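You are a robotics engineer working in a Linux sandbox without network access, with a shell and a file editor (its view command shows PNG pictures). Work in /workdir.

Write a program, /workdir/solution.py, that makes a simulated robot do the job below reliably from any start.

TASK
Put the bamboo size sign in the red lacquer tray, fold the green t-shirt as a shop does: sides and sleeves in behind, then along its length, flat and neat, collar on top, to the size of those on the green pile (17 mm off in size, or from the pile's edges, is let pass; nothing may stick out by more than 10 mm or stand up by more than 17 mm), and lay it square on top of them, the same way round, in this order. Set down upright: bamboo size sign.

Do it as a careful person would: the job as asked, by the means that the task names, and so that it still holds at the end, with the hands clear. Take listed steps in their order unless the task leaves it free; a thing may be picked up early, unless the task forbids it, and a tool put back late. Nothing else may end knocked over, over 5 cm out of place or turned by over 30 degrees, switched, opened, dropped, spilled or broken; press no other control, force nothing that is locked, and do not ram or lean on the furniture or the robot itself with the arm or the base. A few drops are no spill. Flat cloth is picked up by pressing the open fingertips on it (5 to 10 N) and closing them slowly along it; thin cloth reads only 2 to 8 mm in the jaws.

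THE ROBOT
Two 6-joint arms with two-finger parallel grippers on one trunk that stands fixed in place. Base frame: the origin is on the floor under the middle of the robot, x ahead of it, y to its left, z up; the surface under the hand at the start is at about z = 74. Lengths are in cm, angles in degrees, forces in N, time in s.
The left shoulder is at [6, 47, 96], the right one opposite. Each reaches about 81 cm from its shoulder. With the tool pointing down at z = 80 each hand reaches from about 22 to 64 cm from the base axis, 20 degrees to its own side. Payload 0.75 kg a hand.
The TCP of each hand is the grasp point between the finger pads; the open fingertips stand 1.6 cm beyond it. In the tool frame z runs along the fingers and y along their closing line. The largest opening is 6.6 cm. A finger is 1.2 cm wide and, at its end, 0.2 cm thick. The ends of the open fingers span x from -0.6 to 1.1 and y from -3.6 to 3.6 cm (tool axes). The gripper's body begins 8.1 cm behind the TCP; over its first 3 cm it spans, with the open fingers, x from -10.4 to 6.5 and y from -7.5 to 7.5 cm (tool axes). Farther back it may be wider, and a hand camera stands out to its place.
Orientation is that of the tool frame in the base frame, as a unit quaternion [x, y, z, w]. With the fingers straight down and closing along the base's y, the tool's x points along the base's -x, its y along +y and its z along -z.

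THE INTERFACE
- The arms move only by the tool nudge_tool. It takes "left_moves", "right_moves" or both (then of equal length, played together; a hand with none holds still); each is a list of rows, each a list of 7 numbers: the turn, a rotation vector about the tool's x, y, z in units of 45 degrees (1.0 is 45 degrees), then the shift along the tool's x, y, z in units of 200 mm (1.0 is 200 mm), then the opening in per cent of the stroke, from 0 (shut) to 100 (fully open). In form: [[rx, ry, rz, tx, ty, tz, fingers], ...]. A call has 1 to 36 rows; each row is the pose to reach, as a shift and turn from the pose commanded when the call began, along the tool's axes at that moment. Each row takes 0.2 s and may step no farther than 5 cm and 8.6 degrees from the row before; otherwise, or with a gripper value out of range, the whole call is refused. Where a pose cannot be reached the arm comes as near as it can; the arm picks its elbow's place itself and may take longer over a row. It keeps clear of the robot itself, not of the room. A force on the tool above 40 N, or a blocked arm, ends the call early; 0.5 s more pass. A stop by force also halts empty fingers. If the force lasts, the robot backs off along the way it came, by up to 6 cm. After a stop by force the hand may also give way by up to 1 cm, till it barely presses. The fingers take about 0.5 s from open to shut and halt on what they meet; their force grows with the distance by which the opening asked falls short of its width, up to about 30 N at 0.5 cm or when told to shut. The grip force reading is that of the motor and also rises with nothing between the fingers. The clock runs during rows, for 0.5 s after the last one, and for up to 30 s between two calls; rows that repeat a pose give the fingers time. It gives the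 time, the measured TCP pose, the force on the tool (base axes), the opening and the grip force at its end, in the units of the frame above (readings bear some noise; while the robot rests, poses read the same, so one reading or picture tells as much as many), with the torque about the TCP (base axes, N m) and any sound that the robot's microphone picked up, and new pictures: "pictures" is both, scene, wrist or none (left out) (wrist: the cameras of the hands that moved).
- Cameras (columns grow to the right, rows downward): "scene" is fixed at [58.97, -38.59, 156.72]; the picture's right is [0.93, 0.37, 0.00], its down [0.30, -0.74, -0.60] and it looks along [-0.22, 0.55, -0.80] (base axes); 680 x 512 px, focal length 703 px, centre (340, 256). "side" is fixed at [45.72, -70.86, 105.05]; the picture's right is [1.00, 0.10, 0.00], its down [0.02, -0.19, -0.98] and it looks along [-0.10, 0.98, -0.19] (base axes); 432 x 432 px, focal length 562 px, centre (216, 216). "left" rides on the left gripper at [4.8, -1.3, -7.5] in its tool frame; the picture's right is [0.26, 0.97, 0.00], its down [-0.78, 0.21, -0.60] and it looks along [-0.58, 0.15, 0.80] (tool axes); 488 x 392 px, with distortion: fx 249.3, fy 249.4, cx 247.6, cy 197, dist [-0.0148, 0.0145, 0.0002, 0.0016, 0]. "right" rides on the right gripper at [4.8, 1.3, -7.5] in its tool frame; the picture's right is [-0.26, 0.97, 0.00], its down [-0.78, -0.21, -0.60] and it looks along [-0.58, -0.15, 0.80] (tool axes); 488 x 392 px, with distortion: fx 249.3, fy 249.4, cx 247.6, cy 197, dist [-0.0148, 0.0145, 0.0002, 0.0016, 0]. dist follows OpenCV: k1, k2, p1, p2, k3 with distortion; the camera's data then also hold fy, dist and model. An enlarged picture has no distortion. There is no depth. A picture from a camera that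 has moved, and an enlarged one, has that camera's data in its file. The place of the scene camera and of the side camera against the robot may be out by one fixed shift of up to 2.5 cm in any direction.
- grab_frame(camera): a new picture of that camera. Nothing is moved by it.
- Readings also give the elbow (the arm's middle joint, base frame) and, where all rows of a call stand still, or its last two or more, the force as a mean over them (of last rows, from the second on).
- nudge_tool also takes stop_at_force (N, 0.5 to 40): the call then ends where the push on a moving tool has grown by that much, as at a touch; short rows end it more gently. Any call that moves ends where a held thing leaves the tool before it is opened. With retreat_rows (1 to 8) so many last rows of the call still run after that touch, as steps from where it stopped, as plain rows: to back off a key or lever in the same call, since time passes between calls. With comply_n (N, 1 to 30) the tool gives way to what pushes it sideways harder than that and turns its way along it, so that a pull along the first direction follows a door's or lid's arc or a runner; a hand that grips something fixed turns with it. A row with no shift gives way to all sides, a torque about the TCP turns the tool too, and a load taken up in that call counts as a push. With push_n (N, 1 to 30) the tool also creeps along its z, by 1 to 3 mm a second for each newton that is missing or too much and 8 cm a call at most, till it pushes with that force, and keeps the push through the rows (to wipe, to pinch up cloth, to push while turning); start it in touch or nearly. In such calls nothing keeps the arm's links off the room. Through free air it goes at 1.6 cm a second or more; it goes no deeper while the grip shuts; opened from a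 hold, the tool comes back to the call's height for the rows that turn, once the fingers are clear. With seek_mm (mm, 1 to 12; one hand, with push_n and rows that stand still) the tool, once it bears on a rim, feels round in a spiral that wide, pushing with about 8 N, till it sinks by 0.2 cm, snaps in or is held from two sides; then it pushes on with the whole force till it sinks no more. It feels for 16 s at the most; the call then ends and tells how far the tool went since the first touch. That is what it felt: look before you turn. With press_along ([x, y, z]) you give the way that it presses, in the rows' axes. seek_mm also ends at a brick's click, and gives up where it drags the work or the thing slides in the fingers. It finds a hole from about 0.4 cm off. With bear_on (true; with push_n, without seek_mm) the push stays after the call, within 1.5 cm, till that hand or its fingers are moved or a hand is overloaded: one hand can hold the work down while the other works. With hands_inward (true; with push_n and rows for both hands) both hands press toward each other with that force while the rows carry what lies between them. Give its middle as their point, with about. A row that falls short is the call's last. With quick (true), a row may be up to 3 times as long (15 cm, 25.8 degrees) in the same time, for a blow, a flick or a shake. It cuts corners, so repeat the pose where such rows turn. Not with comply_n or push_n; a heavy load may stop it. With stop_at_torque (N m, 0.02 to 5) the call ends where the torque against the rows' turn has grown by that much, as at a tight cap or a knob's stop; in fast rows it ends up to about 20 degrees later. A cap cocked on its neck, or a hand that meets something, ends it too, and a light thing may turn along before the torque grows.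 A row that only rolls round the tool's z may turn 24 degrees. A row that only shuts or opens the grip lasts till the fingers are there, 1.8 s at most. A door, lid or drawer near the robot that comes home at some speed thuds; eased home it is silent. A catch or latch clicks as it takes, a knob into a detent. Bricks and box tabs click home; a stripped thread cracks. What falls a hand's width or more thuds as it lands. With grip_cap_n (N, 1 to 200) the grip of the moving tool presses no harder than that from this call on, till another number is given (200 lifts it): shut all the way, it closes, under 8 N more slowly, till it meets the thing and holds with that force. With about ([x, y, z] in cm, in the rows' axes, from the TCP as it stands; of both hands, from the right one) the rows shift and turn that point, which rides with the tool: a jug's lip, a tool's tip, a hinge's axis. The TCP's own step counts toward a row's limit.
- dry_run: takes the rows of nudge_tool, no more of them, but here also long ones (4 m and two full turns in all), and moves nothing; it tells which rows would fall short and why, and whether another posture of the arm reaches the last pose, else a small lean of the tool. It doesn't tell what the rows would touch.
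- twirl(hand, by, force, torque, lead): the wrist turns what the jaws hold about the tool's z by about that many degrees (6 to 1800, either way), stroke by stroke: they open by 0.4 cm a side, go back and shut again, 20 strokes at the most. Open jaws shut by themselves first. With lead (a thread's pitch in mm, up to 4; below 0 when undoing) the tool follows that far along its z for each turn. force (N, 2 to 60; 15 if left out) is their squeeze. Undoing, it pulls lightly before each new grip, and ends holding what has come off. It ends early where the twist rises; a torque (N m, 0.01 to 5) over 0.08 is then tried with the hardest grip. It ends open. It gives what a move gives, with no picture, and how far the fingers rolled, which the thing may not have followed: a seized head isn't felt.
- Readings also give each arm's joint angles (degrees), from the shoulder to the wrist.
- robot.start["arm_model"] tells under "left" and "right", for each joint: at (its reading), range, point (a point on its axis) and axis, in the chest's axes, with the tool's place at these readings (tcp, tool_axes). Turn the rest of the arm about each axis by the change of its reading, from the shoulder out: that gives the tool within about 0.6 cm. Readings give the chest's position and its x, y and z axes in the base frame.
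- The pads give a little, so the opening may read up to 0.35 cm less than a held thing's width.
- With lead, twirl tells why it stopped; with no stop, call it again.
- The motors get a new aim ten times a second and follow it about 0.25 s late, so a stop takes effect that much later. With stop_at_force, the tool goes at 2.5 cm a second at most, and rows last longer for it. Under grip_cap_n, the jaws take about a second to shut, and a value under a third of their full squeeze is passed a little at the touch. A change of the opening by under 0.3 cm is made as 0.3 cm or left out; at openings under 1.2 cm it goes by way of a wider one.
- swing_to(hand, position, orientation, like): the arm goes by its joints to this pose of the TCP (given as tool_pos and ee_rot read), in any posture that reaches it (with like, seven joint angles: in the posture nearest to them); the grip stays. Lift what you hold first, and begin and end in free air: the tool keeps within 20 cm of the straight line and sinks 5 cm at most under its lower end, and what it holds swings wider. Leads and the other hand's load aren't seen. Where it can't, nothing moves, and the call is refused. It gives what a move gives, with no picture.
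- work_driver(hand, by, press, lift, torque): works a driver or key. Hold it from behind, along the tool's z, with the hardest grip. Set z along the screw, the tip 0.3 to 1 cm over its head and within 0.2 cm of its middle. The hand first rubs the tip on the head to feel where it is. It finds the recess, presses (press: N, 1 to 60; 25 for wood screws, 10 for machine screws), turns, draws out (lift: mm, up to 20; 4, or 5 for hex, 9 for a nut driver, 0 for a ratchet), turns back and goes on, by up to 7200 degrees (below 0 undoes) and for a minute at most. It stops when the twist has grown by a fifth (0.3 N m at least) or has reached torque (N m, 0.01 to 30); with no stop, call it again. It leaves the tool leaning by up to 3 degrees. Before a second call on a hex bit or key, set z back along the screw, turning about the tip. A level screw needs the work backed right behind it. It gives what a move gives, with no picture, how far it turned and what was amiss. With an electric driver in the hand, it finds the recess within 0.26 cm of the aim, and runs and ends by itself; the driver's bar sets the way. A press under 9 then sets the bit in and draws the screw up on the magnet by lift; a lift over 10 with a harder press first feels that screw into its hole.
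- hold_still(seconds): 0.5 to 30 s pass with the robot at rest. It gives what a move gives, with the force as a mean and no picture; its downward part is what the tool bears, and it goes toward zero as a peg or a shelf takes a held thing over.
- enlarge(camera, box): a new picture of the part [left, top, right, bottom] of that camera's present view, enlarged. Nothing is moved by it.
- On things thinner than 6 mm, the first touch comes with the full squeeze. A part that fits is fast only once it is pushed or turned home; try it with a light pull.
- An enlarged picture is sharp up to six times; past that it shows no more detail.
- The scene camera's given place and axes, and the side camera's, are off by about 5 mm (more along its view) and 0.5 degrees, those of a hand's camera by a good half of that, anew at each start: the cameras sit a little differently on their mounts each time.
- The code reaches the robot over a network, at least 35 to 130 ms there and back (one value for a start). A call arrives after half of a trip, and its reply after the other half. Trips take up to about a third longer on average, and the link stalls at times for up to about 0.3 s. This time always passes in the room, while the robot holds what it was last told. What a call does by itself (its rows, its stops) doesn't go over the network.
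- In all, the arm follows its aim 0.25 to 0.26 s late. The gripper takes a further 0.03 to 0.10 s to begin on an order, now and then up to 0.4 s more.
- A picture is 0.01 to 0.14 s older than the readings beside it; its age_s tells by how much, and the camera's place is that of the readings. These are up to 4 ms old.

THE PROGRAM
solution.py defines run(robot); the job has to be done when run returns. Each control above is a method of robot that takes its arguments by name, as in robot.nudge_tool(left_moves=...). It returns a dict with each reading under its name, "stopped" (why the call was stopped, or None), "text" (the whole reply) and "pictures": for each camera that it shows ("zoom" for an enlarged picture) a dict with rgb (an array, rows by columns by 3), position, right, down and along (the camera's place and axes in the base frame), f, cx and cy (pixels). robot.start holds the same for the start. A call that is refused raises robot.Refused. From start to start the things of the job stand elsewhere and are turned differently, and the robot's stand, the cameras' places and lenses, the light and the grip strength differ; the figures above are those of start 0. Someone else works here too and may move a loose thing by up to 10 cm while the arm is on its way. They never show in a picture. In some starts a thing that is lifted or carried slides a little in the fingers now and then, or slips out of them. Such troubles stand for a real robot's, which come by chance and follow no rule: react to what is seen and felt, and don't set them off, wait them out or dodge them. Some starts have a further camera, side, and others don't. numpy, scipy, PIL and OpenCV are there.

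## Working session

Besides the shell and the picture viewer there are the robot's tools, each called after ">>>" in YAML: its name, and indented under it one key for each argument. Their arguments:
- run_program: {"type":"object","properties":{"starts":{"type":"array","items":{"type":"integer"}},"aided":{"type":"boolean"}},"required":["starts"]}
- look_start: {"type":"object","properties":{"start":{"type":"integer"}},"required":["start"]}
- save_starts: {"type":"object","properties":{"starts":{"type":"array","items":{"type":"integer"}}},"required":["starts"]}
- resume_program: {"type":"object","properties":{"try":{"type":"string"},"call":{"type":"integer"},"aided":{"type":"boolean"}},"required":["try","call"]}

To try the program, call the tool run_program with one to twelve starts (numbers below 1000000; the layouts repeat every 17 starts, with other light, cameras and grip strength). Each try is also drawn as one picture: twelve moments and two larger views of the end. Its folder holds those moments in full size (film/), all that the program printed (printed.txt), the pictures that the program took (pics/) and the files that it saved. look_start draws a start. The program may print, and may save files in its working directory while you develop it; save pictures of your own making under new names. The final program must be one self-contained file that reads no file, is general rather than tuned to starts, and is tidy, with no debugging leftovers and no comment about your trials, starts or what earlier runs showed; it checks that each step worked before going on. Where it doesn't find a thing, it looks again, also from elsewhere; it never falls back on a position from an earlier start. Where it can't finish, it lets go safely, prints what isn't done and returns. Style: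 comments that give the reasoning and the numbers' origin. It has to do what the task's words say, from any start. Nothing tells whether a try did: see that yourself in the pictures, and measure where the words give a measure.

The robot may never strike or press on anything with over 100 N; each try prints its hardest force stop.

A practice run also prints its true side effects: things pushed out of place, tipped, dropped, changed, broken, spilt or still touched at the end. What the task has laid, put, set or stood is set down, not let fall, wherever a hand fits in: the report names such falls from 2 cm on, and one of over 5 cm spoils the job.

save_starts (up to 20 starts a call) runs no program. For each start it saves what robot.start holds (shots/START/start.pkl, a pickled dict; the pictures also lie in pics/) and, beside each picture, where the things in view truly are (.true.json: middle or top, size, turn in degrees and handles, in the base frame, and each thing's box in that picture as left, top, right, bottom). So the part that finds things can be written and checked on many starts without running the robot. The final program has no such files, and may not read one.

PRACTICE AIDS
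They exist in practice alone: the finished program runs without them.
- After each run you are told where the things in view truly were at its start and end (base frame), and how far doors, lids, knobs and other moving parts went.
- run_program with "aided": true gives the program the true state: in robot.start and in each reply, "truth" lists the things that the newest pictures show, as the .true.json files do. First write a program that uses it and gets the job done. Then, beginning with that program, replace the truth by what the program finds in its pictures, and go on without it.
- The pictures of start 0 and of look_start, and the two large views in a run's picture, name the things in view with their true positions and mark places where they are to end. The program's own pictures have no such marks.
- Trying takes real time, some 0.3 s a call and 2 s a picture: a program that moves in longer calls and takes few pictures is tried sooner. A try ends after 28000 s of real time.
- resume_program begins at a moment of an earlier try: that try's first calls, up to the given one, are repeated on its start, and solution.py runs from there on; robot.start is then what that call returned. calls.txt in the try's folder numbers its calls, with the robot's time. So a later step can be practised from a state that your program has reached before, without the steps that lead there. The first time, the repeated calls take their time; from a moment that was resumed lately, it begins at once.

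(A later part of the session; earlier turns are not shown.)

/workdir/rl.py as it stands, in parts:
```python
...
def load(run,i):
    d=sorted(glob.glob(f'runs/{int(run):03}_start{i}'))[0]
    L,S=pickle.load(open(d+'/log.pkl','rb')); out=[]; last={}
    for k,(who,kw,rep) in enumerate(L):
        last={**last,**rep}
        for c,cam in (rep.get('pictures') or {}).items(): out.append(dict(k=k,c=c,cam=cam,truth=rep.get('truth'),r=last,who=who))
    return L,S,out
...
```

```bash
cd /workdir && cat t56.py t61.py t64.py ends.py endu.py; python3 - <<'E'
from rl import *
L,S,P=load(25,619)
print([t for p in P for t in p['truth'] or [] if t['name']=='green t-shirt'][-1])
E
```

```text
from rl import *
import re
np.set_printoptions(suppress=True,linewidth=250,precision=1)
R=[]
for run in map(int,sys.argv[1].split(',')):
  for i in starts(run):
    L,S,P=load(run,i); K={s[0]:s[1] for s in S}; txt=open(f'runs/{run:03}_start{i}/log.txt').read()
    if 'check_pile' not in K: continue
    N=lambda n:[[np.array(eval(x)) for x in re.findall(r'\[.*?\]',l)] for l in txt.split('\n') if l.startswith('  # '+n)]
    def T(k,n='green t-shirt'): return [t for p in P if p['k']<=k for t in p['truth'] or [] if t['name']==n and (n[0]=='g' or t['centre'][2]>76)][-1]
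    k1=K.get('square_up',K['check_pile'])
    if not R: print(T(k1))
    key=[k for k in T(k1) if 'own' in k][0]
    fr=lambda p:Shape('green',np.zeros((1,2)),0,[0],at(p['centre'],p['yaw']+90)); F=lambda p:Shape('green',np.zeros((1,2)),0,[0],p)
    p0=fr(T(k1,'folded green t-shirt')); ks=[k for k in range(K['lay_on_pile'],k1) if 'carry' in L[k][0]]
    o=lambda k:np.array(T(k)[key])
    st=N('strip'); pk=N('packet')[-1]
    c=p0.local(np.array(T(k1)['corners'])); FL,NL,NR,FR=c[np.argsort(np.arctan2(*(c-c.mean(0)).T[::-1])%(2*np.pi))]
    R.append([i,*N('far')[-1][0],*st[0][1],*st[-1][1],*(pk[1]+pk[2]),*-F(st[0][0]).local(o(K['turn_strip']))[:2,1],*-F(st[-1][0]).local(o(K['fold_in_half']))[:2,1],*-F(pk[0]).local(o(K['lay_on_pile']))[:2,1],*p0.local(o(ks[2]+2))[:2,1],*p0.local(o(k1))[:,1],FL[1]-FR[1],NL[1]-NR[1]])
R=np.array(R); names='start far0 far1 wh ws wh2 ws2 pk0 pk1 sL sR tL tR kL kR hL hR fL fR cuL cuR fw nw'.split(); print(' '+' '.join(n.rjust(5) for n in names)); print(R); print('',R.mean(0)); print('',R.std(0)+np.r_[100,np.zeros(22)])
from rl import *
import re,pickle
np.set_printoptions(suppress=True,linewidth=250,precision=2)
from multiprocessing import Pool
def one(a):
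    run,i=a
    try: L,S,P=load(run,i)
    except Exception: return []
    txt=open(f'runs/{run:03}_start{i}/log.txt').read(); out=[]
    for si,st in enumerate(('fold_first_side','fold_second_side','fold_in_half','lay_on_pile')):
        m=re.search(rf'== {st} \(after call (\d+)(.*?)\n== ',txt,re.S)
        if not m: continue
        k0=int(m[1]); ks=[k for k in range(k0,len(L)) if 'shut' in L[k][0]]
        if not ks or 'shut' not in m[2]: continue
        k=ks[0]; pre=m[2][:m[2].index('shut')]
        for hi,h in enumerate(HANDS):
            e=np.array(eval(re.findall(rf'hand error {h} (\[.*?\])',pre)[-1]))
            def tilt(k,err=False):
                R=Rotation.from_quat(L[k][2][h+'_ee_rot']).as_matrix()
                if err: R=cv2.Rodrigues(np.radians(e[3:]))[0]@R
                y=R[:,1]*np.sign(R[0,1]); return np.degrees(np.arcsin(y[2]))   # + : far finger higher
            w=min(L[j][2][h+'_width'] for j in range(k,k+6) if h+'_width' in L[j][2])
            kh=[j for j in range(k0,k) if L[j][0].endswith('hover')][-1]
            out.append([si,hi,run,i,tilt(kh),tilt(k-1),tilt(k),tilt(k-1,True)-tilt(k-1),L[k][2][h+'_width'],w])
    return out
R=np.array(sum(Pool(6).map(one,[(r,i) for r in range(17,26) for i in starts(r)]),[])); pickle.dump(R,open('t61.pkl','wb'))
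for hi in (0,1):
    Q=R[(R[:,0]==0)&(R[:,1]==hi)]; t=Q[:,5]+Q[:,7]; print(HANDS[hi],'hover',Q[:,4].mean(),Q[:,4].std(),'press',Q[:,5].mean(),Q[:,5].std(),'shut',Q[:,6].mean(),Q[:,6].std(),'err',Q[:,7].mean(),Q[:,7].std())
    o=np.argsort(t); print(' '.join(f'{t[j]:.1f}:{Q[j,9]*100:.0f}' for j in o))
from rl import *
ims=[]
for a in sys.argv[1:]:
    run,i=map(int,a.split(':')); L,S,P=load(run,i); K={s[0]:s[1] for s in S}
    Q=[p for p in P if K['lay_on_pile']<p['k']<=K['square_up'] and p['c']=='side']
    if not Q: print('no side',a); continue
    for p in Q[:2]:
        t=[t for q in P if q['k']<=p['k']+1 for t in q['truth'] or [] if t['name']=='green t-shirt'][-1]
        u,v=project(p['cam'],t['centre']); d=np.linalg.norm(np.array(t['centre'])-p['cam']['position']); r=int(17*p['cam']['f']/d)
        ims.append(label(cv2.resize(cv2.getRectSubPix(p['cam']['rgb'],(2*r,2*r),(u,v)),(340,340),interpolation=cv2.INTER_CUBIC),a))
grid(ims,4)
"""python3 ends.py RUN cols 'who:cam:index,...' [starts] : views rectified in the true pile frame, with its outline"""
from rl import *
run=int(sys.argv[1]); ims=[]; s=float(os.environ.get('S',15)); Z=float(os.environ.get('Z',79.5))
for i in list(map(int,sys.argv[4:])) or starts(run):
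    L,S,P=load(run,i); st=S[1][2]
    for spec in sys.argv[3].split(','):
        w,c,n=spec.split(':'); Q=[p for p in P if w in p['who'] and p['c']==c]
        if not Q: continue
        p=Q[int(n)]; pl=[t for q in P if q['k']<=p['k']+3 for t in q['truth'] or [] if t['name']=='folded green t-shirt' and t['centre'][2]>76][-1]
        v=mkview(p,st,'look' in w or c=='scene'); o,ax=v.camera(); cam={**v.picture,'position':o,'right':ax[:,0],'down':ax[:,1],'along':ax[:,2]}
        A,B=np.meshgrid(np.arange(15,-15,-1/s),np.arange(13,-13,-1/s),indexing='ij'); y=pl['yaw']+90
        uv=(project(cam,at(pl['centre'],Z)+A[...,None]*heading(y)+B[...,None]*heading(y+90))-.5).astype(np.float32)
        im=cv2.remap(cam['rgb'],uv[...,0],uv[...,1],cv2.INTER_CUBIC); g=np.median(im[100:-100,100:-100,1]); im=np.clip((im-.45*g)*170/(.55*g),0,255).astype(np.uint8)
        cv2.rectangle(im,(int((13-9.45)*s),int((15-11.45)*s)),(int((13+9.45)*s),int((15+11.45)*s)),(255,0,0),1)
        ims.append(label(im,f'{i} {c}'))
grid(ims,int(sys.argv[2]))
"""python3 endu.py RUN cols cams [starts] : last views rectified in the true pile frame (unaided runs; truth from endtruth.py)"""
from rl import *
from endtruth import E
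run=int(sys.argv[1]); ims=[]; s=float(os.environ.get('S',14)); Z=float(os.environ.get('Z',79.5))
for i in list(map(int,sys.argv[4:])) or starts(run):
    L,S,P=load(run,i); st=S[1][2]; pl=Shape('green',np.zeros((1,2)),0,[0],vec(*E[i][0])+(0,0,90))
    print(i,'neck',pl.local(vec(*E[i][1])).round(1),'hem',*pl.local(np.array(E[i][2])).round(1),'mid',pl.local(vec(*E[i][3])).round(1))
    for c in sys.argv[3].split(','):
        p=[p for p in P if 'look' in p['who'] and p['c']==c][-1]
        v=mkview(p,st,True); o,ax=v.camera(); cam={**v.picture,'position':o,'right':ax[:,0],'down':ax[:,1],'along':ax[:,2]}
        A,B=np.meshgrid(np.arange(15,-15,-1/s),np.arange(13,-13,-1/s),indexing='ij'); y=pl.yaw
        uv=(project(cam,at(pl.pose,Z)+A[...,None]*heading(y)+B[...,None]*heading(y+90))-.5).astype(np.float32)
        im=cv2.remap(cam['rgb'],uv[...,0],uv[...,1],cv2.INTER_CUBIC); g=np.median(im[100:-100,100:-100,1]); im=np.clip((im-.3*g)*170/(.7*g),0,255).astype(np.uint8)
        cv2.rectangle(im,(int((13-9.45)*s),int((15-11.45)*s)),(int((13+9.45)*s),int((15+11.45)*s)),(255,0,0),1)
        ims.append(label(im,f'{i} {c}'))
grid(ims,int(sys.argv[2]))
{'name': 'green t-shirt', 'centre': [32.8, 31.3, 79.2], 'corners': [[25.0, 41.5, 80.1], [21.3, 24.6, 79.0], [40.7, 19.7, 79.5], [45.3, 39.8, 77.9]], 'top_z': 81.2, 'own_corners': [[45.3, 39.8, 77.9], [40.5, 24.2, 78.9], [35.6, 34.1, 78.6], [39.7, 27.5, 79.4]], 'lies_open': 0.3, 'neck': [43.7, 28.4, 78.3]}
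```

```bash
cd /workdir && S=13 python3 ends.py 25 4 push_pile.look:left:-1; ls runs/025_start619 runs/025_start619/film; ls runs/025_start619/pics | head -20;  ls runs/025_start619/pics | wc -l
```

```text
runs/025_start619:
calls.txt
film
film.png
log.pkl
log.txt
pics
printed.txt
solution.py

runs/025_start619/film:
00_0s.png
01_18s.png
02_32s.png
03_55s.png
04_66s.png
05_86s.png
06_102s.png
07_120s.png
08_139s.png
09_162s.png
10_173s.png
11_194s.png
000_left.json
000_left.png
000_right.json
000_right.png
000_scene.json
000_scene.png
000_side.json
000_side.png
002_left.json
002_left.png
003_right.json
003_right.png
004_scene.json
004_scene.png
006_left.json
006_left.png
013_left.json
013_left.png
014_right.json
014_right.png
168
```

View /workdir/v/a.jpg

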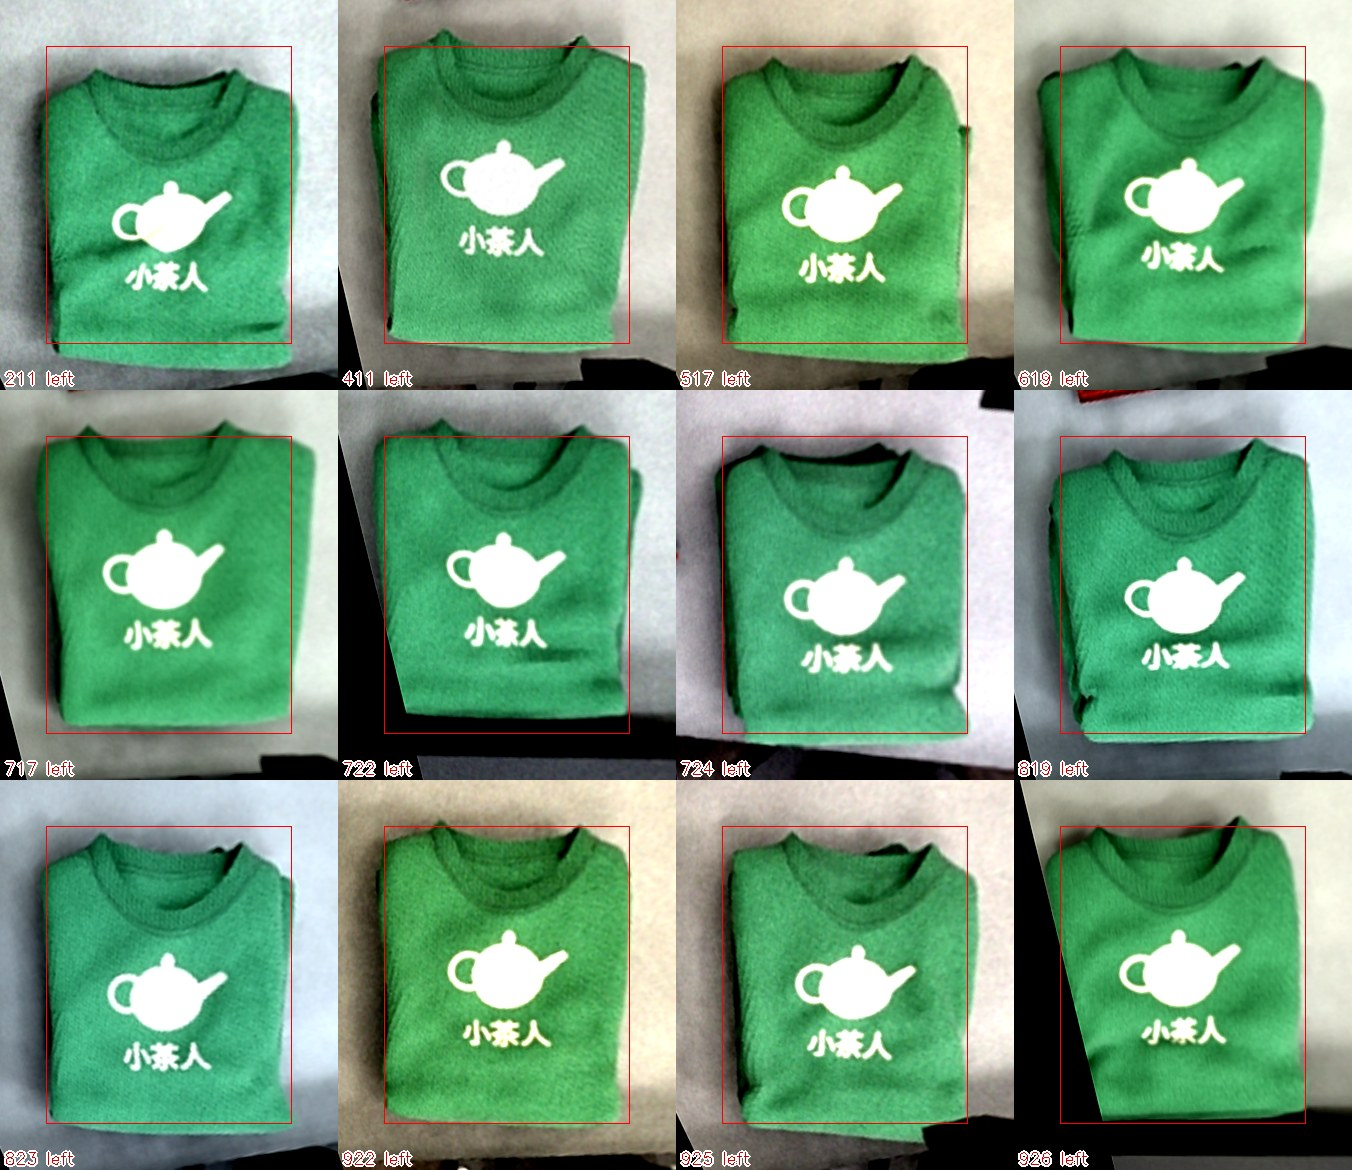

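```bash
cd /workdir && python3 t56.py 24 | tail -14; python3 t56.py 25 | tail -15; python3 t56.py 22,23 | tail -2; cat mock.py | sed -n 1,200p | grep -n -i "clear" 
```

```text
 start  far0  far1    wh    ws   wh2   ws2   pk0   pk1    sL    sR    tL    tR    kL    kR    hL    hR    fL    fR   cuL   cuR    fw    nw
[[720.    7.2   8.4  16.1  17.1  16.5  16.8  17.3  17.2   2.7  -0.4   2.2  -0.7   0.2  -2.1   2.6  -2.2   3.3  -2.    7.8  -3.5  17.6  16.8]
 [722.    6.9   8.9  16.1  16.7  15.9  16.9  16.   17.8   0.3  -0.9  -0.2  -1.6   0.2  -3.3   2.5  -4.4   1.   -5.7   6.5  -5.7  16.1  16.1]
 [918.    6.6   8.6  16.4  17.6  15.9  17.8  17.5  16.9   1.   -1.4   0.7  -0.9   0.2  -5.6   3.2  -3.8   2.5  -5.3   5.3  -5.1  18.9  16.2]
 [920.    7.2   8.4  16.   16.7  16.   17.1  17.2  17.5  -0.   -0.3   0.6   0.1   1.3  -1.6   5.3  -3.5   6.2  -3.6   5.5  -5.6  17.5  16.2]
 [922.    7.5   8.5  15.6  17.1  15.9  16.6  16.3  17.1   3.1   0.7   2.4   0.1   1.1  -1.4   1.9  -3.2   2.5  -3.2   6.6  -5.3  16.9  16.6]
 [925.    6.    8.5  15.9  17.9  16.6  17.9  17.3  18.9   0.8  -1.6   1.2  -2.5   0.4  -2.9   1.5  -4.9   1.8  -4.8   5.3  -5.5  17.7  16.9]
 [926.    6.9   8.8  15.2  16.8  15.9  16.7  17.   16.8   1.1  -0.4   1.2  -1.7   1.1  -2.3   2.7  -5.2   4.1  -4.6   6.1  -5.7  17.5  15.8]
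 [928.    7.4   8.6  15.9  17.1  15.7  17.1  16.8  17.9   2.1  -0.    1.6  -0.3   0.4  -1.    2.3  -3.2   2.8  -3.6   6.   -4.1  18.6  17. ]
 [930.    7.    8.2  15.6  16.7  15.8  16.2  16.6  16.9   1.6  -0.6   1.1  -0.8  -0.9  -1.8   0.5  -3.2   0.8  -3.5   6.3  -5.3  18.1  15.9]
 [932.    7.4   8.3  15.6  17.7  16.   17.6  17.3  17.9   2.8   0.1   1.7  -0.8   0.1  -1.3   2.2  -1.6   1.9  -2.6   5.3  -5.8  17.5  16.8]
 [934.    7.    8.8  16.7  17.3  15.4  17.5  17.5  17.8   0.6  -0.2   0.1  -0.6  -0.1  -4.7   4.3  -3.3   3.6  -5.    5.1  -5.1  19.6  16.5]]
 [888.8   7.    8.5  15.9  17.2  16.   17.1  17.   17.5   1.5  -0.5   1.1  -0.9   0.3  -2.6   2.6  -3.5   2.7  -4.    6.   -5.2  17.8  16.4]
 [179.2   0.4   0.2   0.4   0.4   0.3   0.5   0.5   0.6   1.    0.6   0.8   0.7   0.6   1.4   1.2   1.    1.5   1.1   0.7   0.7   0.9   0.4]
 start  far0  far1    wh    ws   wh2   ws2   pk0   pk1    sL    sR    tL    tR    kL    kR    hL    hR    fL    fR   cuL   cuR    fw    nw
[[211.    8.3   8.8  16.8  18.3  16.2  18.5  18.1  16.6   2.2  -0.5   1.6  -0.3   1.6  -0.5   3.8  -4.2   4.1  -4.2   5.3  -4.1  18.6  17.6]
 [411.    8.2   8.2  16.5  17.3  15.7  18.1  17.8  17.6   1.9  -0.1   1.5  -0.1   3.   -4.1   6.7  -3.7   6.8  -5.5   2.5  -5.2  20.4  16.7]
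 [517.    8.2   9.   17.2  16.7  16.2  17.1  17.4  17.6   3.3  -0.3   3.2  -0.    1.3  -2.2   2.8  -3.6   2.4  -3.9   6.6  -4.9  16.5  18. ]
 [619.    7.3   9.2  17.3  18.7  17.2  18.1  18.8  19.2   2.9  -1.4   4.3  -1.9   3.8  -2.5  10.   -4.8  10.8  -5.4   3.6  -2.3  20.6  17.1]
 [717.    7.1   7.8  15.5  17.6  15.1  18.   17.7  17.1  -1.1  -0.5  -0.7  -0.   -0.4  -1.4   3.4  -4.    1.5  -6.1   1.5  -5.3  20.6  16.9]
 [722.    7.1   9.   15.3  17.6  15.9  16.9  17.7  17.3   1.3   0.1   0.1  -0.9   0.6  -1.4   2.4  -6.    2.8  -6.8   5.3  -4.7  19.1  17.2]
 [724.    7.6   8.5  16.   17.2  15.7  16.7  16.9  17.1   2.2  -0.6   1.8  -0.5   0.7  -0.8   1.4  -2.4   0.9  -3.7   6.2  -6.4  16.9  16.9]
 [819.    7.9   8.2  17.2  17.1  16.3  18.   18.2  17.8   1.4  -1.5   1.1  -1.2   2.2  -1.9   8.3  -4.3   7.3  -5.4   4.5  -4.   18.4  16.7]
 [823.    8.4   8.5  17.5  17.   16.9  17.5  17.6  18.7   2.6  -0.2   2.   -0.8   0.8  -1.9   2.3  -4.2   3.   -3.7   6.5  -5.3  19.5  17.5]
 [922.    8.2   8.5  16.7  17.6  16.3  17.7  18.2  17.3   1.8  -0.2   1.6  -0.2   1.4  -5.1   3.5  -4.3   3.9  -3.7   4.6  -5.1  17.9  17.3]
 [925.    7.2   8.6  16.8  17.7  16.4  17.7  18.   16.6   2.   -1.6   2.   -1.1   0.6  -2.2   2.7  -4.3   3.2  -3.8   4.5  -5.1  18.8  16.3]
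 [926.    7.    8.9  16.2  17.4  16.4  17.1  17.8  17.2   0.8  -1.    0.1  -1.5   0.6  -1.8   2.1  -3.2   2.3  -3.4   6.   -5.3  17.3  16.7]]
 [694.7   7.7   8.6  16.6  17.5  16.2  17.6  17.9  17.5   1.8  -0.6   1.6  -0.7   1.4  -2.2   4.1  -4.1   4.1  -4.6   4.8  -4.8  18.7  17.1]
 [312.9   0.5   0.4   0.7   0.5   0.5   0.5   0.5   0.7   1.1   0.6   1.3   0.6   1.1   1.2   2.6   0.8   2.7   1.1   1.5   1.    1.3   0.4]
 [758.8   7.    8.8  16.7  17.7  16.6  17.6  18.1  17.7   1.4  -1.9   1.4  -1.9   1.3  -2.9   4.1  -3.8   4.2  -4.5   5.2  -4.6  18.6  17. ]
 [149.    0.8   0.4   0.5   0.7   0.6   0.8   0.7   0.8   0.7   1.1   0.9   1.4   1.    1.5   1.4   1.5   2.    1.7   1.4   1.5   1.5   0.8]
```

```bash
cd /workdir && nproc; for n in $(ls runs | cut -c1-3 | sort -u); do d=$(ls -d runs/${n}_* | head -1); echo "$n $(ls -d runs/${n}_* | wc -l) $d $(stat -c %y $d/solution.py | cut -c12-19) $(stat -c %y $d/film.png | cut -c12-19) $(tail -1 $d/calls.txt | cut -c1-40)"; done; python3 t63.py | tail -40; sed -n 1,200p mock.py | tail -60
```

```text
2
002 1 runs/002_start0 09:21:19 00:00:00 43 40.4 s grab_frame
003 3 runs/003_start0 09:27:56 00:00:00 27 48.7 s grab_frame
004 2 runs/004_start0 09:36:17 00:00:00 63 103.9 s grab_frame
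006 6 runs/006_start0 09:56:38 00:00:00 51 84.9 s grab_frame
007 4 runs/007_start0 10:25:31 00:00:00 64 101.8 s grab_frame
008 1 runs/008_start39 10:47:29 00:00:00 89 99.0 s grab_frame
009 12 runs/009_start0 11:11:59 00:00:00 30 35.4 s grab_frame
010 8 runs/010_start0 11:18:49 00:00:00 119 138.5 s grab_frame
011 8 runs/011_start0 11:44:05 00:00:00 117 138.6 s grab_frame
012 12 runs/012_start0 12:08:50 00:00:00 128 152.3 s grab_frame
013 12 runs/013_start0 12:46:36 00:00:00 136 167.8 s grab_frame
014 12 runs/014_start0 13:28:12 00:00:00 144 168.1 s grab_frame
015 12 runs/015_start0 14:21:30 00:00:00 169 189.2 s grab_frame
016 12 runs/016_start100 15:36:53 00:00:00 154 186.4 s grab_frame
017 12 runs/017_start200 16:50:53 00:00:00 191 215.1 s grab_frame
018 12 runs/018_start306 18:02:43 00:00:00 178 203.3 s grab_frame
019 12 runs/019_start408 19:27:00 00:00:00 173 193.8 s grab_frame
020 12 runs/020_start511 20:56:20 00:00:00 174 190.2 s grab_frame
021 12 runs/021_start612 22:06:00 00:00:00 174 196.5 s grab_frame
022 12 runs/022_start714 23:10:28 00:00:00 172 197.6 s grab_frame
023 12 runs/023_start717 00:11:02 00:00:00 234 250.5 s grab_frame
024 12 runs/024_start717 01:24:22 00:00:00 115 123.5 s grab_frame
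025 12 runs/025_start211 02:28:42 00:00:00 183 208.8 s grab_frame
   run start    dw    pk  hang   low  down letgo   pat  hem0  hem1  hem2    nx    nz   c1z   c2z   c1x   c2x   h1x   h2x
[[ 24.  934.    2.3   9.8   9.4  10.1  10.2  10.3  10.3   4.5   7.7   7.6  15.8  75.1   8.8   5.2  -1.4   0.2  -1.9  -0.3]
 [ 25.  517.   -0.2  12.1  11.1  11.5  11.9  11.8  11.8   3.4   6.3   5.9  14.6  75.5  11.4   7.8  -0.1  -1.4  -1.2  -2.6]
 [ 24.  928.    1.6  10.4  10.2  10.1  10.1  10.1  10.    1.4   5.5   5.6  15.7  75.9   8.7   7.7  -2.6  -1.1  -2.6  -2.1]
 [ 24.  932.   -0.2  11.5  11.   10.9  11.1  11.1  11.1   1.4   3.9   3.8  15.9  74.8   8.2   7.5  -1.6   0.1  -2.   -1.4]
 [ 23.  816.   -1.5  13.1  12.3  12.5  12.7  12.6  12.6   3.1   8.    8.5  14.9  74.8  10.6   5.1  -0.9  -0.7  -2.4  -2.1]
 [ 25.  724.   -0.2  13.1  12.1  12.5  12.5  12.5  12.5   1.5   3.8   4.   15.4  75.3   9.    6.9  -2.1  -0.4  -1.3  -2.5]
 [ 24.  925.   -0.2  12.2  10.9  11.1  11.3  11.3  11.3   3.3   6.2   6.   14.2  75.4   9.7   5.2  -0.1  -0.8  -0.4  -2.3]
 [ 23.  830.    0.7  11.3  10.3  10.3  10.4  10.4  10.4   2.2   5.    5.   15.2  75.4   7.9   6.7  -0.8  -0.1  -1.4  -1.1]
 [ 23.  722.    0.3  13.5  12.3  12.2  12.6  12.6  12.6   4.8   6.5   6.4  15.3  75.   10.1   6.2  -1.4   0.3  -1.8  -1.4]
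 [ 24.  930.    1.4  12.4  11.1  11.4  11.6  11.6  11.5   0.9   3.7   4.   15.7  75.8   7.4   6.8  -2.4  -1.1  -2.2  -2.3]
 [ 25.  823.    2.5  13.   11.8  12.1  12.1  12.1  12.1   2.7   6.3   5.8  15.3  75.5  11.2   7.3  -0.7  -0.8  -0.1  -2.3]
 [ 25.  925.    1.1  11.2   9.8  10.   10.1  10.1  10.1   2.8   6.9   6.3  14.6  75.4   9.3   5.4  -0.2  -0.1  -0.5  -1.7]
 [ 25.  211.    0.3  10.7   9.1   9.2   9.5   9.4   9.4   2.1   7.6   7.8  15.6  76.5   7.8   6.5  -0.2  -1.4   0.2  -3.2]
 [ 23.  823.    1.1   9.9   7.5   8.4   8.6   8.6   8.6   5.3   9.3  10.2  15.   74.8   8.2   5.   -1.   -0.6   0.2  -2.1]
 [ 24.  922.   -0.2  13.8  12.6  12.7  12.4  12.4  12.4   2.5   5.1   5.1  15.9  75.7  10.3   6.1  -1.9  -1.   -2.2  -2.2]
 [ 23.  819.    2.7  11.3   9.2   9.8   9.8   9.9   9.9   6.4  10.4  10.2  14.7  74.9   9.4   5.4  -0.3   0.6  -0.9  -1.3]
 [ 25.  926.   -0.1  12.5  11.2  10.9  11.   11.   11.    2.4   5.4   5.1  15.3  74.8  10.5   6.2  -1.9   0.9  -0.8  -1.2]
 [ 24.  722.   -0.6  13.7  11.7  12.   12.   12.1  12.    3.5   6.9   6.3  15.8  74.3   9.8   4.5  -2.    1.2  -2.2  -1. ]
 [ 25.  722.    1.6  11.7   9.9   9.7   9.8   9.8   9.8   2.    8.5   9.5  15.2  75.    8.    6.2  -1.1   0.4  -0.8  -1.6]
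 [ 24.  920.    0.8  13.3  11.8  11.5  11.3  11.3  11.3   2.9   8.8   9.1  14.5  74.6   8.6   5.2   0.    0.3  -1.2  -1.7]
 [ 24.  918.    1.3  12.6  10.4  10.7  10.6  10.5  10.5   5.8   7.    7.3  15.1  74.4   7.8   4.8  -1.2   0.6  -1.1  -1.2]
 [ 24.  926.    0.7  13.8  11.8  11.4  11.7  11.7  11.7   3.4   7.9   8.7  15.   74.6   6.4   5.7  -1.7   1.4  -2.   -1.1]
 [ 25.  922.    0.4  12.1  10.3   9.8   9.9   9.9   9.9   6.5   7.9   7.4  15.2  75.    8.4   6.7  -0.6   0.3  -1.7  -0.6]
 [ 23.  827.    1.1  12.4  10.3  10.2  10.1  10.1  10.1   2.1   5.8   6.5  14.8  75.3   9.1   5.3  -1.8   0.2  -2.   -1.5]
 [ 23.  832.    1.8  12.2   9.4  10.    9.9   9.8   9.8   3.7   6.7   6.9  16.8  75.8   9.3   4.8  -1.8  -0.3  -1.7  -1.8]
 [ 24.  720.    0.5  13.9  11.6  11.8  11.5  11.5  11.5   2.3   4.8   4.9  15.2  74.9  11.1   5.3  -1.5   0.9  -1.6  -1.4]
 [ 23.  724.    0.6  12.9  10.4  10.7  10.5  10.4  10.4   4.5   8.3   7.7  15.4  75.1   9.7   4.6  -1.1  -0.5  -1.7  -3.3]
 [ 23.  821.    1.7  11.3   8.8   8.4   8.6   8.7   8.7   5.3   7.5   7.7  16.1  76.    8.5   5.2  -2.   -0.7  -3.2  -2. ]
 [ 25.  819.    1.3  11.6   8.1   8.7   8.9   8.9   8.9   4.1  12.7  11.9  15.   74.9   8.9   5.   -0.9   0.9  -1.8  -1.8]
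 [ 23.  818.    1.9  12.6  10.2  10.1   9.8   9.8   9.8   6.4  10.1  12.2  15.7  74.6   9.2   5.6  -1.6   0.1  -2.2  -1.8]
 [ 23.  720.    2.4  10.2   7.3   7.5   7.3   7.3   7.3   5.   10.2  10.   15.5  74.7   9.7   4.7  -0.3   0.4  -1.3  -0.8]
 [ 23.  717.    3.3   8.7   4.9   5.3   5.2   5.2   5.2   8.9  13.4  13.7  15.3  74.2   5.9   3.4  -1.3  -0.6  -1.6  -3.9]
 [ 25.  619.    1.9  10.2   6.5   6.8   6.6   6.5   6.5   6.4  14.6  14.6  15.3  75.4   8.6   3.9  -2.4  -0.7   0.1  -2.8]
 [ 25.  411.    3.1  11.9   7.4   7.9   7.7   7.6   7.6   7.3  10.5  12.3  15.4  74.3   5.7   5.4  -2.7   0.6  -2.9  -1.3]
 [ 25.  717.    3.   12.3   6.7   6.8   6.8   6.8   6.8   1.    7.4   7.   16.2  74.3   4.5   3.7  -1.9  -0.8  -2.4  -2.8]]
 [ 24.  788.1   1.1  12.   10.   10.1  10.2  10.2  10.2   3.8   7.6   7.7  15.3  75.1   8.8   5.6  -1.3  -0.1  -1.5  -1.8]
            C=[s.J[h]+wrap(x-s.J[h]) for x in (j,alt)]; j=min(C,key=lambda x:abs(x-s.J[h]).sum())
            os.environ.get('J')==s.stage+h[0] and print(j.round(),(p+1.6*R[:,2]).round(1),R[:,2].round(2)); s.low(h[0]+' jump',(45-abs(j-s.J[h]).max())/5); s.J[h]=j
            s.low(h[0]+' j4',(175-abs(j[3]))/4); s.low(h[0]+' j6',(175-abs(j[5]))/4); s.low(h[0]+' j5',min(126-j[4],j[4]+105)/2); s.low(h[0]+' sing',abs(j[4])/5)
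            s.low(h[0]+' reach',G['spare_reach'](h,p+1.6*R[:,2],R)+1.2)
            b=B[h]; s.low(h[0]+' table',b[:,2].min()-74); s.low(h[0]+' wall',s.wall-b[:,0].max()); s.low(h[0]+' platform',np.maximum(b[:,0]-17.5,b[:,2]-83.3).min())
            for n,t,d,z in (('pile',s.T[1],(12,10.5),78.2),('sign',s.T[4],(4.5,1.5),s.T[4].levels[-1])):
                s.low(h[0]+' '+n,np.maximum((abs(t.local(b))-d).max(1),b[:,2]-z).min())
    def nudge_tool(s,left_moves=None,right_moves=None,quick=False,**kw):
        k=3 if quick else 1; M={h:m for h,m in (('left',left_moves),('right',right_moves)) if m is not None}; P0=dict(s.P)
        n,=set(map(len,M.values())); assert 1<=n<=36
        for i in range(n):
            for h in M:
                m=np.array(M[h][i]); p0,R0=P0[h]; p=p0+R0@m[3:6]*20; R=R0@Rotation.from_rotvec(m[:3]*np.pi/4).as_matrix()
                assert np.linalg.norm(p-s.P[h][0])<=5*k and np.degrees(Rotation.from_matrix(R.T@s.P[h][1]).magnitude())<=8.6*k,'row too long'
                s.P[h]=(p,R); s.o[h]=m[6]
            s.check(M)
        if 'push_n' in kw and 'sign' not in s.stage:
            for h in M:
                p,R=s.P[h]; s.P[h]=(p+R[:,2]*((81 if s.stage in('lay_on_pile','square_up') and p[1]>12 else 74.1)-.11*kw['push_n']-(p+1.6*R[:,2])[2])/R[2,2],R)
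        s.t+=.2*n+.6; return s.rep()
    def grab_frame(s,camera):
        pic=dict(s.start['pictures'][camera])
        if camera in HANDS:
            M=s.P[camera][1]@s.P0[camera][1].T; pic['position']=s.P[camera][0]+M@(pic['position']-s.P0[camera][0])
            for k in('right','down','along'): pic[k]=M@pic[k]
        im=np.full_like(pic['rgb'],160); A=np.column_stack([pic[k] for k in('right','down','along')])
        for t in (s.T[3],s.T[2],s.T[1],s.T[0],s.T[4]):
            for z in np.linspace(t.levels[0],t.levels[-1],12):
                d=(np.column_stack([t.points@t.axes().T+t.pose[:2],np.full(len(t.points),z)])-pic['position'])@A; d=d[d[:,2]>1]
                if len(d)>2: cv2.fillPoly(im,[np.int32((d[:,:2]/d[:,2:]*pic['f']+[pic['cx']-.5,pic['cy']-.5])*8)],{'green':(75,130,90),'red':(130,50,45),'wood':(190,150,90)}[t.colour],shift=3)
        if s.T[0].levels[0]>78:
            d=(s.T[0].point(-1,0,80.8)-pic['position'])@A; cv2.circle(im,tuple(np.int32(d[:2]/d[2]*pic['f']+[pic['cx'],pic['cy']]).tolist()),12,(230,230,230),-1)
        if camera in HANDS: im[s.fing[camera]]=35
        pic['rgb']=im; r=s.rep(); r['pictures']={camera:pic}; return r
    def hold_still(s,seconds): s.t+=seconds; return s.rep()
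    def swing_to(s,hand,position,orientation,like=None): s.P[hand]=(np.array(position),Rotation.from_quat(orientation).as_matrix()); s.t+=1; return s.rep()
    def advance(s,job):
        T=s.T; pile=T[1]
        def cut(lo,hi,pose): T[0]=Shape.polygon('green',[p for k,p in enumerate([(a,np.clip(b,lo,hi)) for a,b in flat_shirt().points[::3]]) ] and dedupe([(a,np.clip(b,lo,hi)) for a,b in flat_shirt().points[::3]]),[74.4]); T[0].pose=vec(*pose)
        if s.moved<3: return
        if s.stage=='move_sign': T[4]=sign_shape(74.5); T[4].pose=T[3].pose
        if s.stage=='turn_shirt': T[0].pose=vec(job.middle,-30.5,88)
        if s.stage=='fold_first_side': cut(-9.4,30,(55.8,-29,93))
        if s.stage=='fold_second_side': cut(-9.4,9.4,(55.8,-29,93))
        if s.stage=='turn_strip': cut(-9.4,9.4,(55,-1.5,181))
        if s.stage=='fold_in_half': T[0]=folded_shirt(76.6); T[0].pose=at(job.shirt.point(11),job.shirt.yaw)+[.5,.5,2]
        if s.stage in('fetch_pile','return_pile'): T[1].pose[:]=job.pile[0].pose; T[2].pose[:]=job.pile[1].pose
        if s.stage=='lay_on_pile': T[0]=folded_shirt(80.8); T[0].pose=pile.pose+(0,-1.2,0)
        if s.stage=='square_up': T[0].pose=pile.pose
def dedupe(P): return [p for p,q in zip(P,[(1e9,1e9)]+P) if np.hypot(p[0]-q[0],p[1]-q[1])>.01]
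if __name__=='__main__':
  for i in map(int,sys.argv[2:]):
    G={}; exec(compile(open('solution.py').read(),'solution.py','exec'),G); G['startno']=lambda:i; G['STOP_AT']=None; m=Mock(i%17); m.moved=0
    if sys.argv[1]=='q': G['_log']=lambda *a: sys.exit(a[0][-700:]) if 'Traceback' in str(a[0]) else None
    st,lk,nt=G['stage'],G['Job'].look,m.nudge_tool
    def stage(job,name): m.stage=name; m.moved=0; st(job,name)
    def look(job,*a,**k): m.advance(job); return lk(job,*a,**k)
    def nudge(**k): m.moved+=1; return nt(**k)
    G['stage']=stage; G['Job'].look=look; m.nudge_tool=nudge
    G['run'](m); print(i,'sim time',round(m.t),{' '.join(k):round(float(v),1) for k,v in m.worst.items() if v<1.8})
```

```bash
cd /workdir && sed -n '/== lay_on_pile/,/== check_pile/p' runs/025_start717/log.txt | cut -c1-220; python3 t64.py 25:717 25:619 25:411 25:724
```

```text
== lay_on_pile (after call 120) cpu=4.2
  # packet [48.82, -3.78, 174.97] [8.83, 8.5] [8.83, 8.64] [-0.06, 0.06] [20.69, 0.41]
  # length [22.77, 22.67]
[121] lay_on_pile.hover.travel t=143.2 | l [27.3, 29.7, 89.4] F=[0, 0, 3] w=6.57 g=0 | r [24.7, 14.0, 89.1] F=[-4, -10, -1] w=6.57 g=0
[122] attempt.lay_on_pile.hover t=144.6 | l [27.3, 29.5, 82.2] F=[1, 0, 4] w=6.57 g=0 | r [25.3, 14.8, 83.1] F=[0, 1, 3] w=6.57 g=0
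  # hand error left [-0.19, 0.0, -0.14, 1.07, -0.72, -4.19] [0.34] 298.0
  # hand error right [0.43, -1.44, 0.31, -1.67, 0.49, 0.66] [0.38] 360.0
[125] clamp.hover.travel t=146.4 | l [49.0, 3.3, 85.2] F=[-11, 10, -1] w=6.57 g=0 | r [47.2, -11.8, 86.0] F=[-8, -4, 0] w=6.57 g=0
[126] clamp_far_end.clamp.hover t=147.8 | l [49.3, 2.9, 78.5] F=[0, 1, 2] w=6.57 g=0 | r [47.3, -11.6, 79.6] F=[-1, 0, 3] w=6.57 g=0
  # hand error left [0.45, 0.31, -0.39, 1.35, -0.75, -2.87] [0.12] 251.0
  # hand error right [0.1, -0.11, -0.06, 0.15, 0.98, 0.39] [0.39] 231.0
[129] clamp.press.shift t=150.6 | l [48.1, 2.6, 75.2] F=[-9, 10, 9] w=6.59 g=0 | r [46.5, -11.1, 74.8] F=[-8, -4, 3] w=6.57 g=0
[130] clamp_far_end.clamp.shut t=152.9 | l [45.2, 2.1, 75.4] F=[10, -6, 9] w=0.75 g=14 | r [43.3, -9.8, 73.9] F=[5, 1, 6] w=0.7 g=12
[131] clamp_far_end.clamp.shut t=153.7 | l [45.2, 2.1, 75.4] F=[10, -6, 10] w=0.75 g=15 | r [43.3, -9.8, 73.9] F=[4, 0, 5] w=0.7 g=13
  # grips [3.73, -5.9] [4.88, 6.59]
[134] lay_on_pile.carry.reach t=157.6 | l [46.8, 2.7, 98.2] F=[-4, 2, -4] w=0.72 g=14 | r [45.1, -11.4, 100.4] F=[-8, -4, -4] w=0.65 g=11
[135] lay_on_pile.carry.reach t=161.4 | l [47.7, 26.8, 95.8] F=[5, -2, 1] w=0.69 g=14 | r [45.4, 13.4, 96.9] F=[1, 2, 3] w=0.64 g=10
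  # lag [-0.28, 0.29, 0.96] [0.02, 0.33, -0.21]
[136] lay_on_pile.carry.reach t=162.4 | l [47.2, 27.1, 93.8] F=[1, 0, 2] w=0.69 g=13 | r [45.1, 13.6, 92.8] F=[-4, -9, 0] w=0.64 g=10
  # lag [-0.28, 0.3, 0.43] [0.04, 0.45, 0.22]
[139] lay_on_pile.carry.reach t=165.9 | l [32.2, 28.7, 85.5] F=[2, -1, 3] w=0.69 g=14 | r [30.1, 15.2, 85.5] F=[2, 5, 0] w=0.64 g=11
  # lag [-0.66, 0.26, 0.27] [-0.25, 0.45, 0.01]
[140] lay_on_pile.carry.reach t=167.1 | l [31.1, 28.8, 82.1] F=[2, -2, 3] w=0.69 g=14 | r [29.0, 15.4, 82.6] F=[1, 2, 3] w=0.64 g=10
  # lag [-0.73, 0.2, 0.22] [-0.34, 0.32, -0.62]
[143] lay_on_pile.carry.reach t=169.1 | l [26.3, 28.9, 80.0] F=[-4, 0, 2] w=0.68 g=13 | r [24.3, 15.5, 79.9] F=[-3, -9, 2] w=0.64 g=11
[148] attempt.lay_on_pile.let_go t=170.5 | l [26.2, 29.0, 80.0] F=[-2, 0, 1] w=2.96 g=0 | r [24.2, 15.5, 79.8] F=[-4, -10, 2] w=3.04 g=0
[150] lay_on_pile.let_go.shift t=171.6 | l [23.6, 29.4, 80.2] F=[5, -2, -3] w=2.98 g=0 | r [21.7, 15.6, 80.3] F=[4, 13, -2] w=3.06 g=0
[151] lay_on_pile.let_go.shift t=172.7 | l [23.3, 29.6, 86.9] F=[-1, 1, -4] w=2.98 g=0 | r [21.7, 15.7, 86.7] F=[0, 0, -3] w=3.04 g=0
[154] attempt.lay_on_pile.reach t=173.9 | l [26.1, 28.9, 83.8] F=[-1, -1, 2] w=2.98 g=0 | r [23.3, 15.9, 84.5] F=[1, 1, 2] w=3.04 g=0
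[155] attempt.lay_on_pile.shift t=176.0 | l [26.5, 28.7, 79.7] F=[1, 0, 4] w=1.98 g=0 | r [23.7, 16.7, 79.4] F=[-4, -12, 5] w=2.03 g=0
[156] attempt.lay_on_pile.shift t=177.6 | l [26.3, 28.9, 85.8] F=[-2, 1, -5] w=1.98 g=0 | r [23.5, 16.3, 83.7] F=[0, -1, -3] w=2.04 g=0
[159] lay_on_pile.look.shift t=178.9 | l [26.3, 39.6, 97.5] F=[-2, -1, -3] w=1.98 g=0 | r [23.9, 6.2, 96.9] F=[4, 9, 2] w=2.04 g=0
[160] lay_on_pile.look.travel t=181.5 | l [30.8, 39.1, 116.0] F=[-4, 1, -5] w=6.59 g=0 | r [40.1, -37.6, 113.0] F=[-1, 2, -4] w=6.57 g=0
== square_up (after call 164) cpu=5.3
  # sides [9.81, -11.46] [0.07, 0.65]
  # aside -0.88
== check_pile (after call 164) cpu=5.3
```

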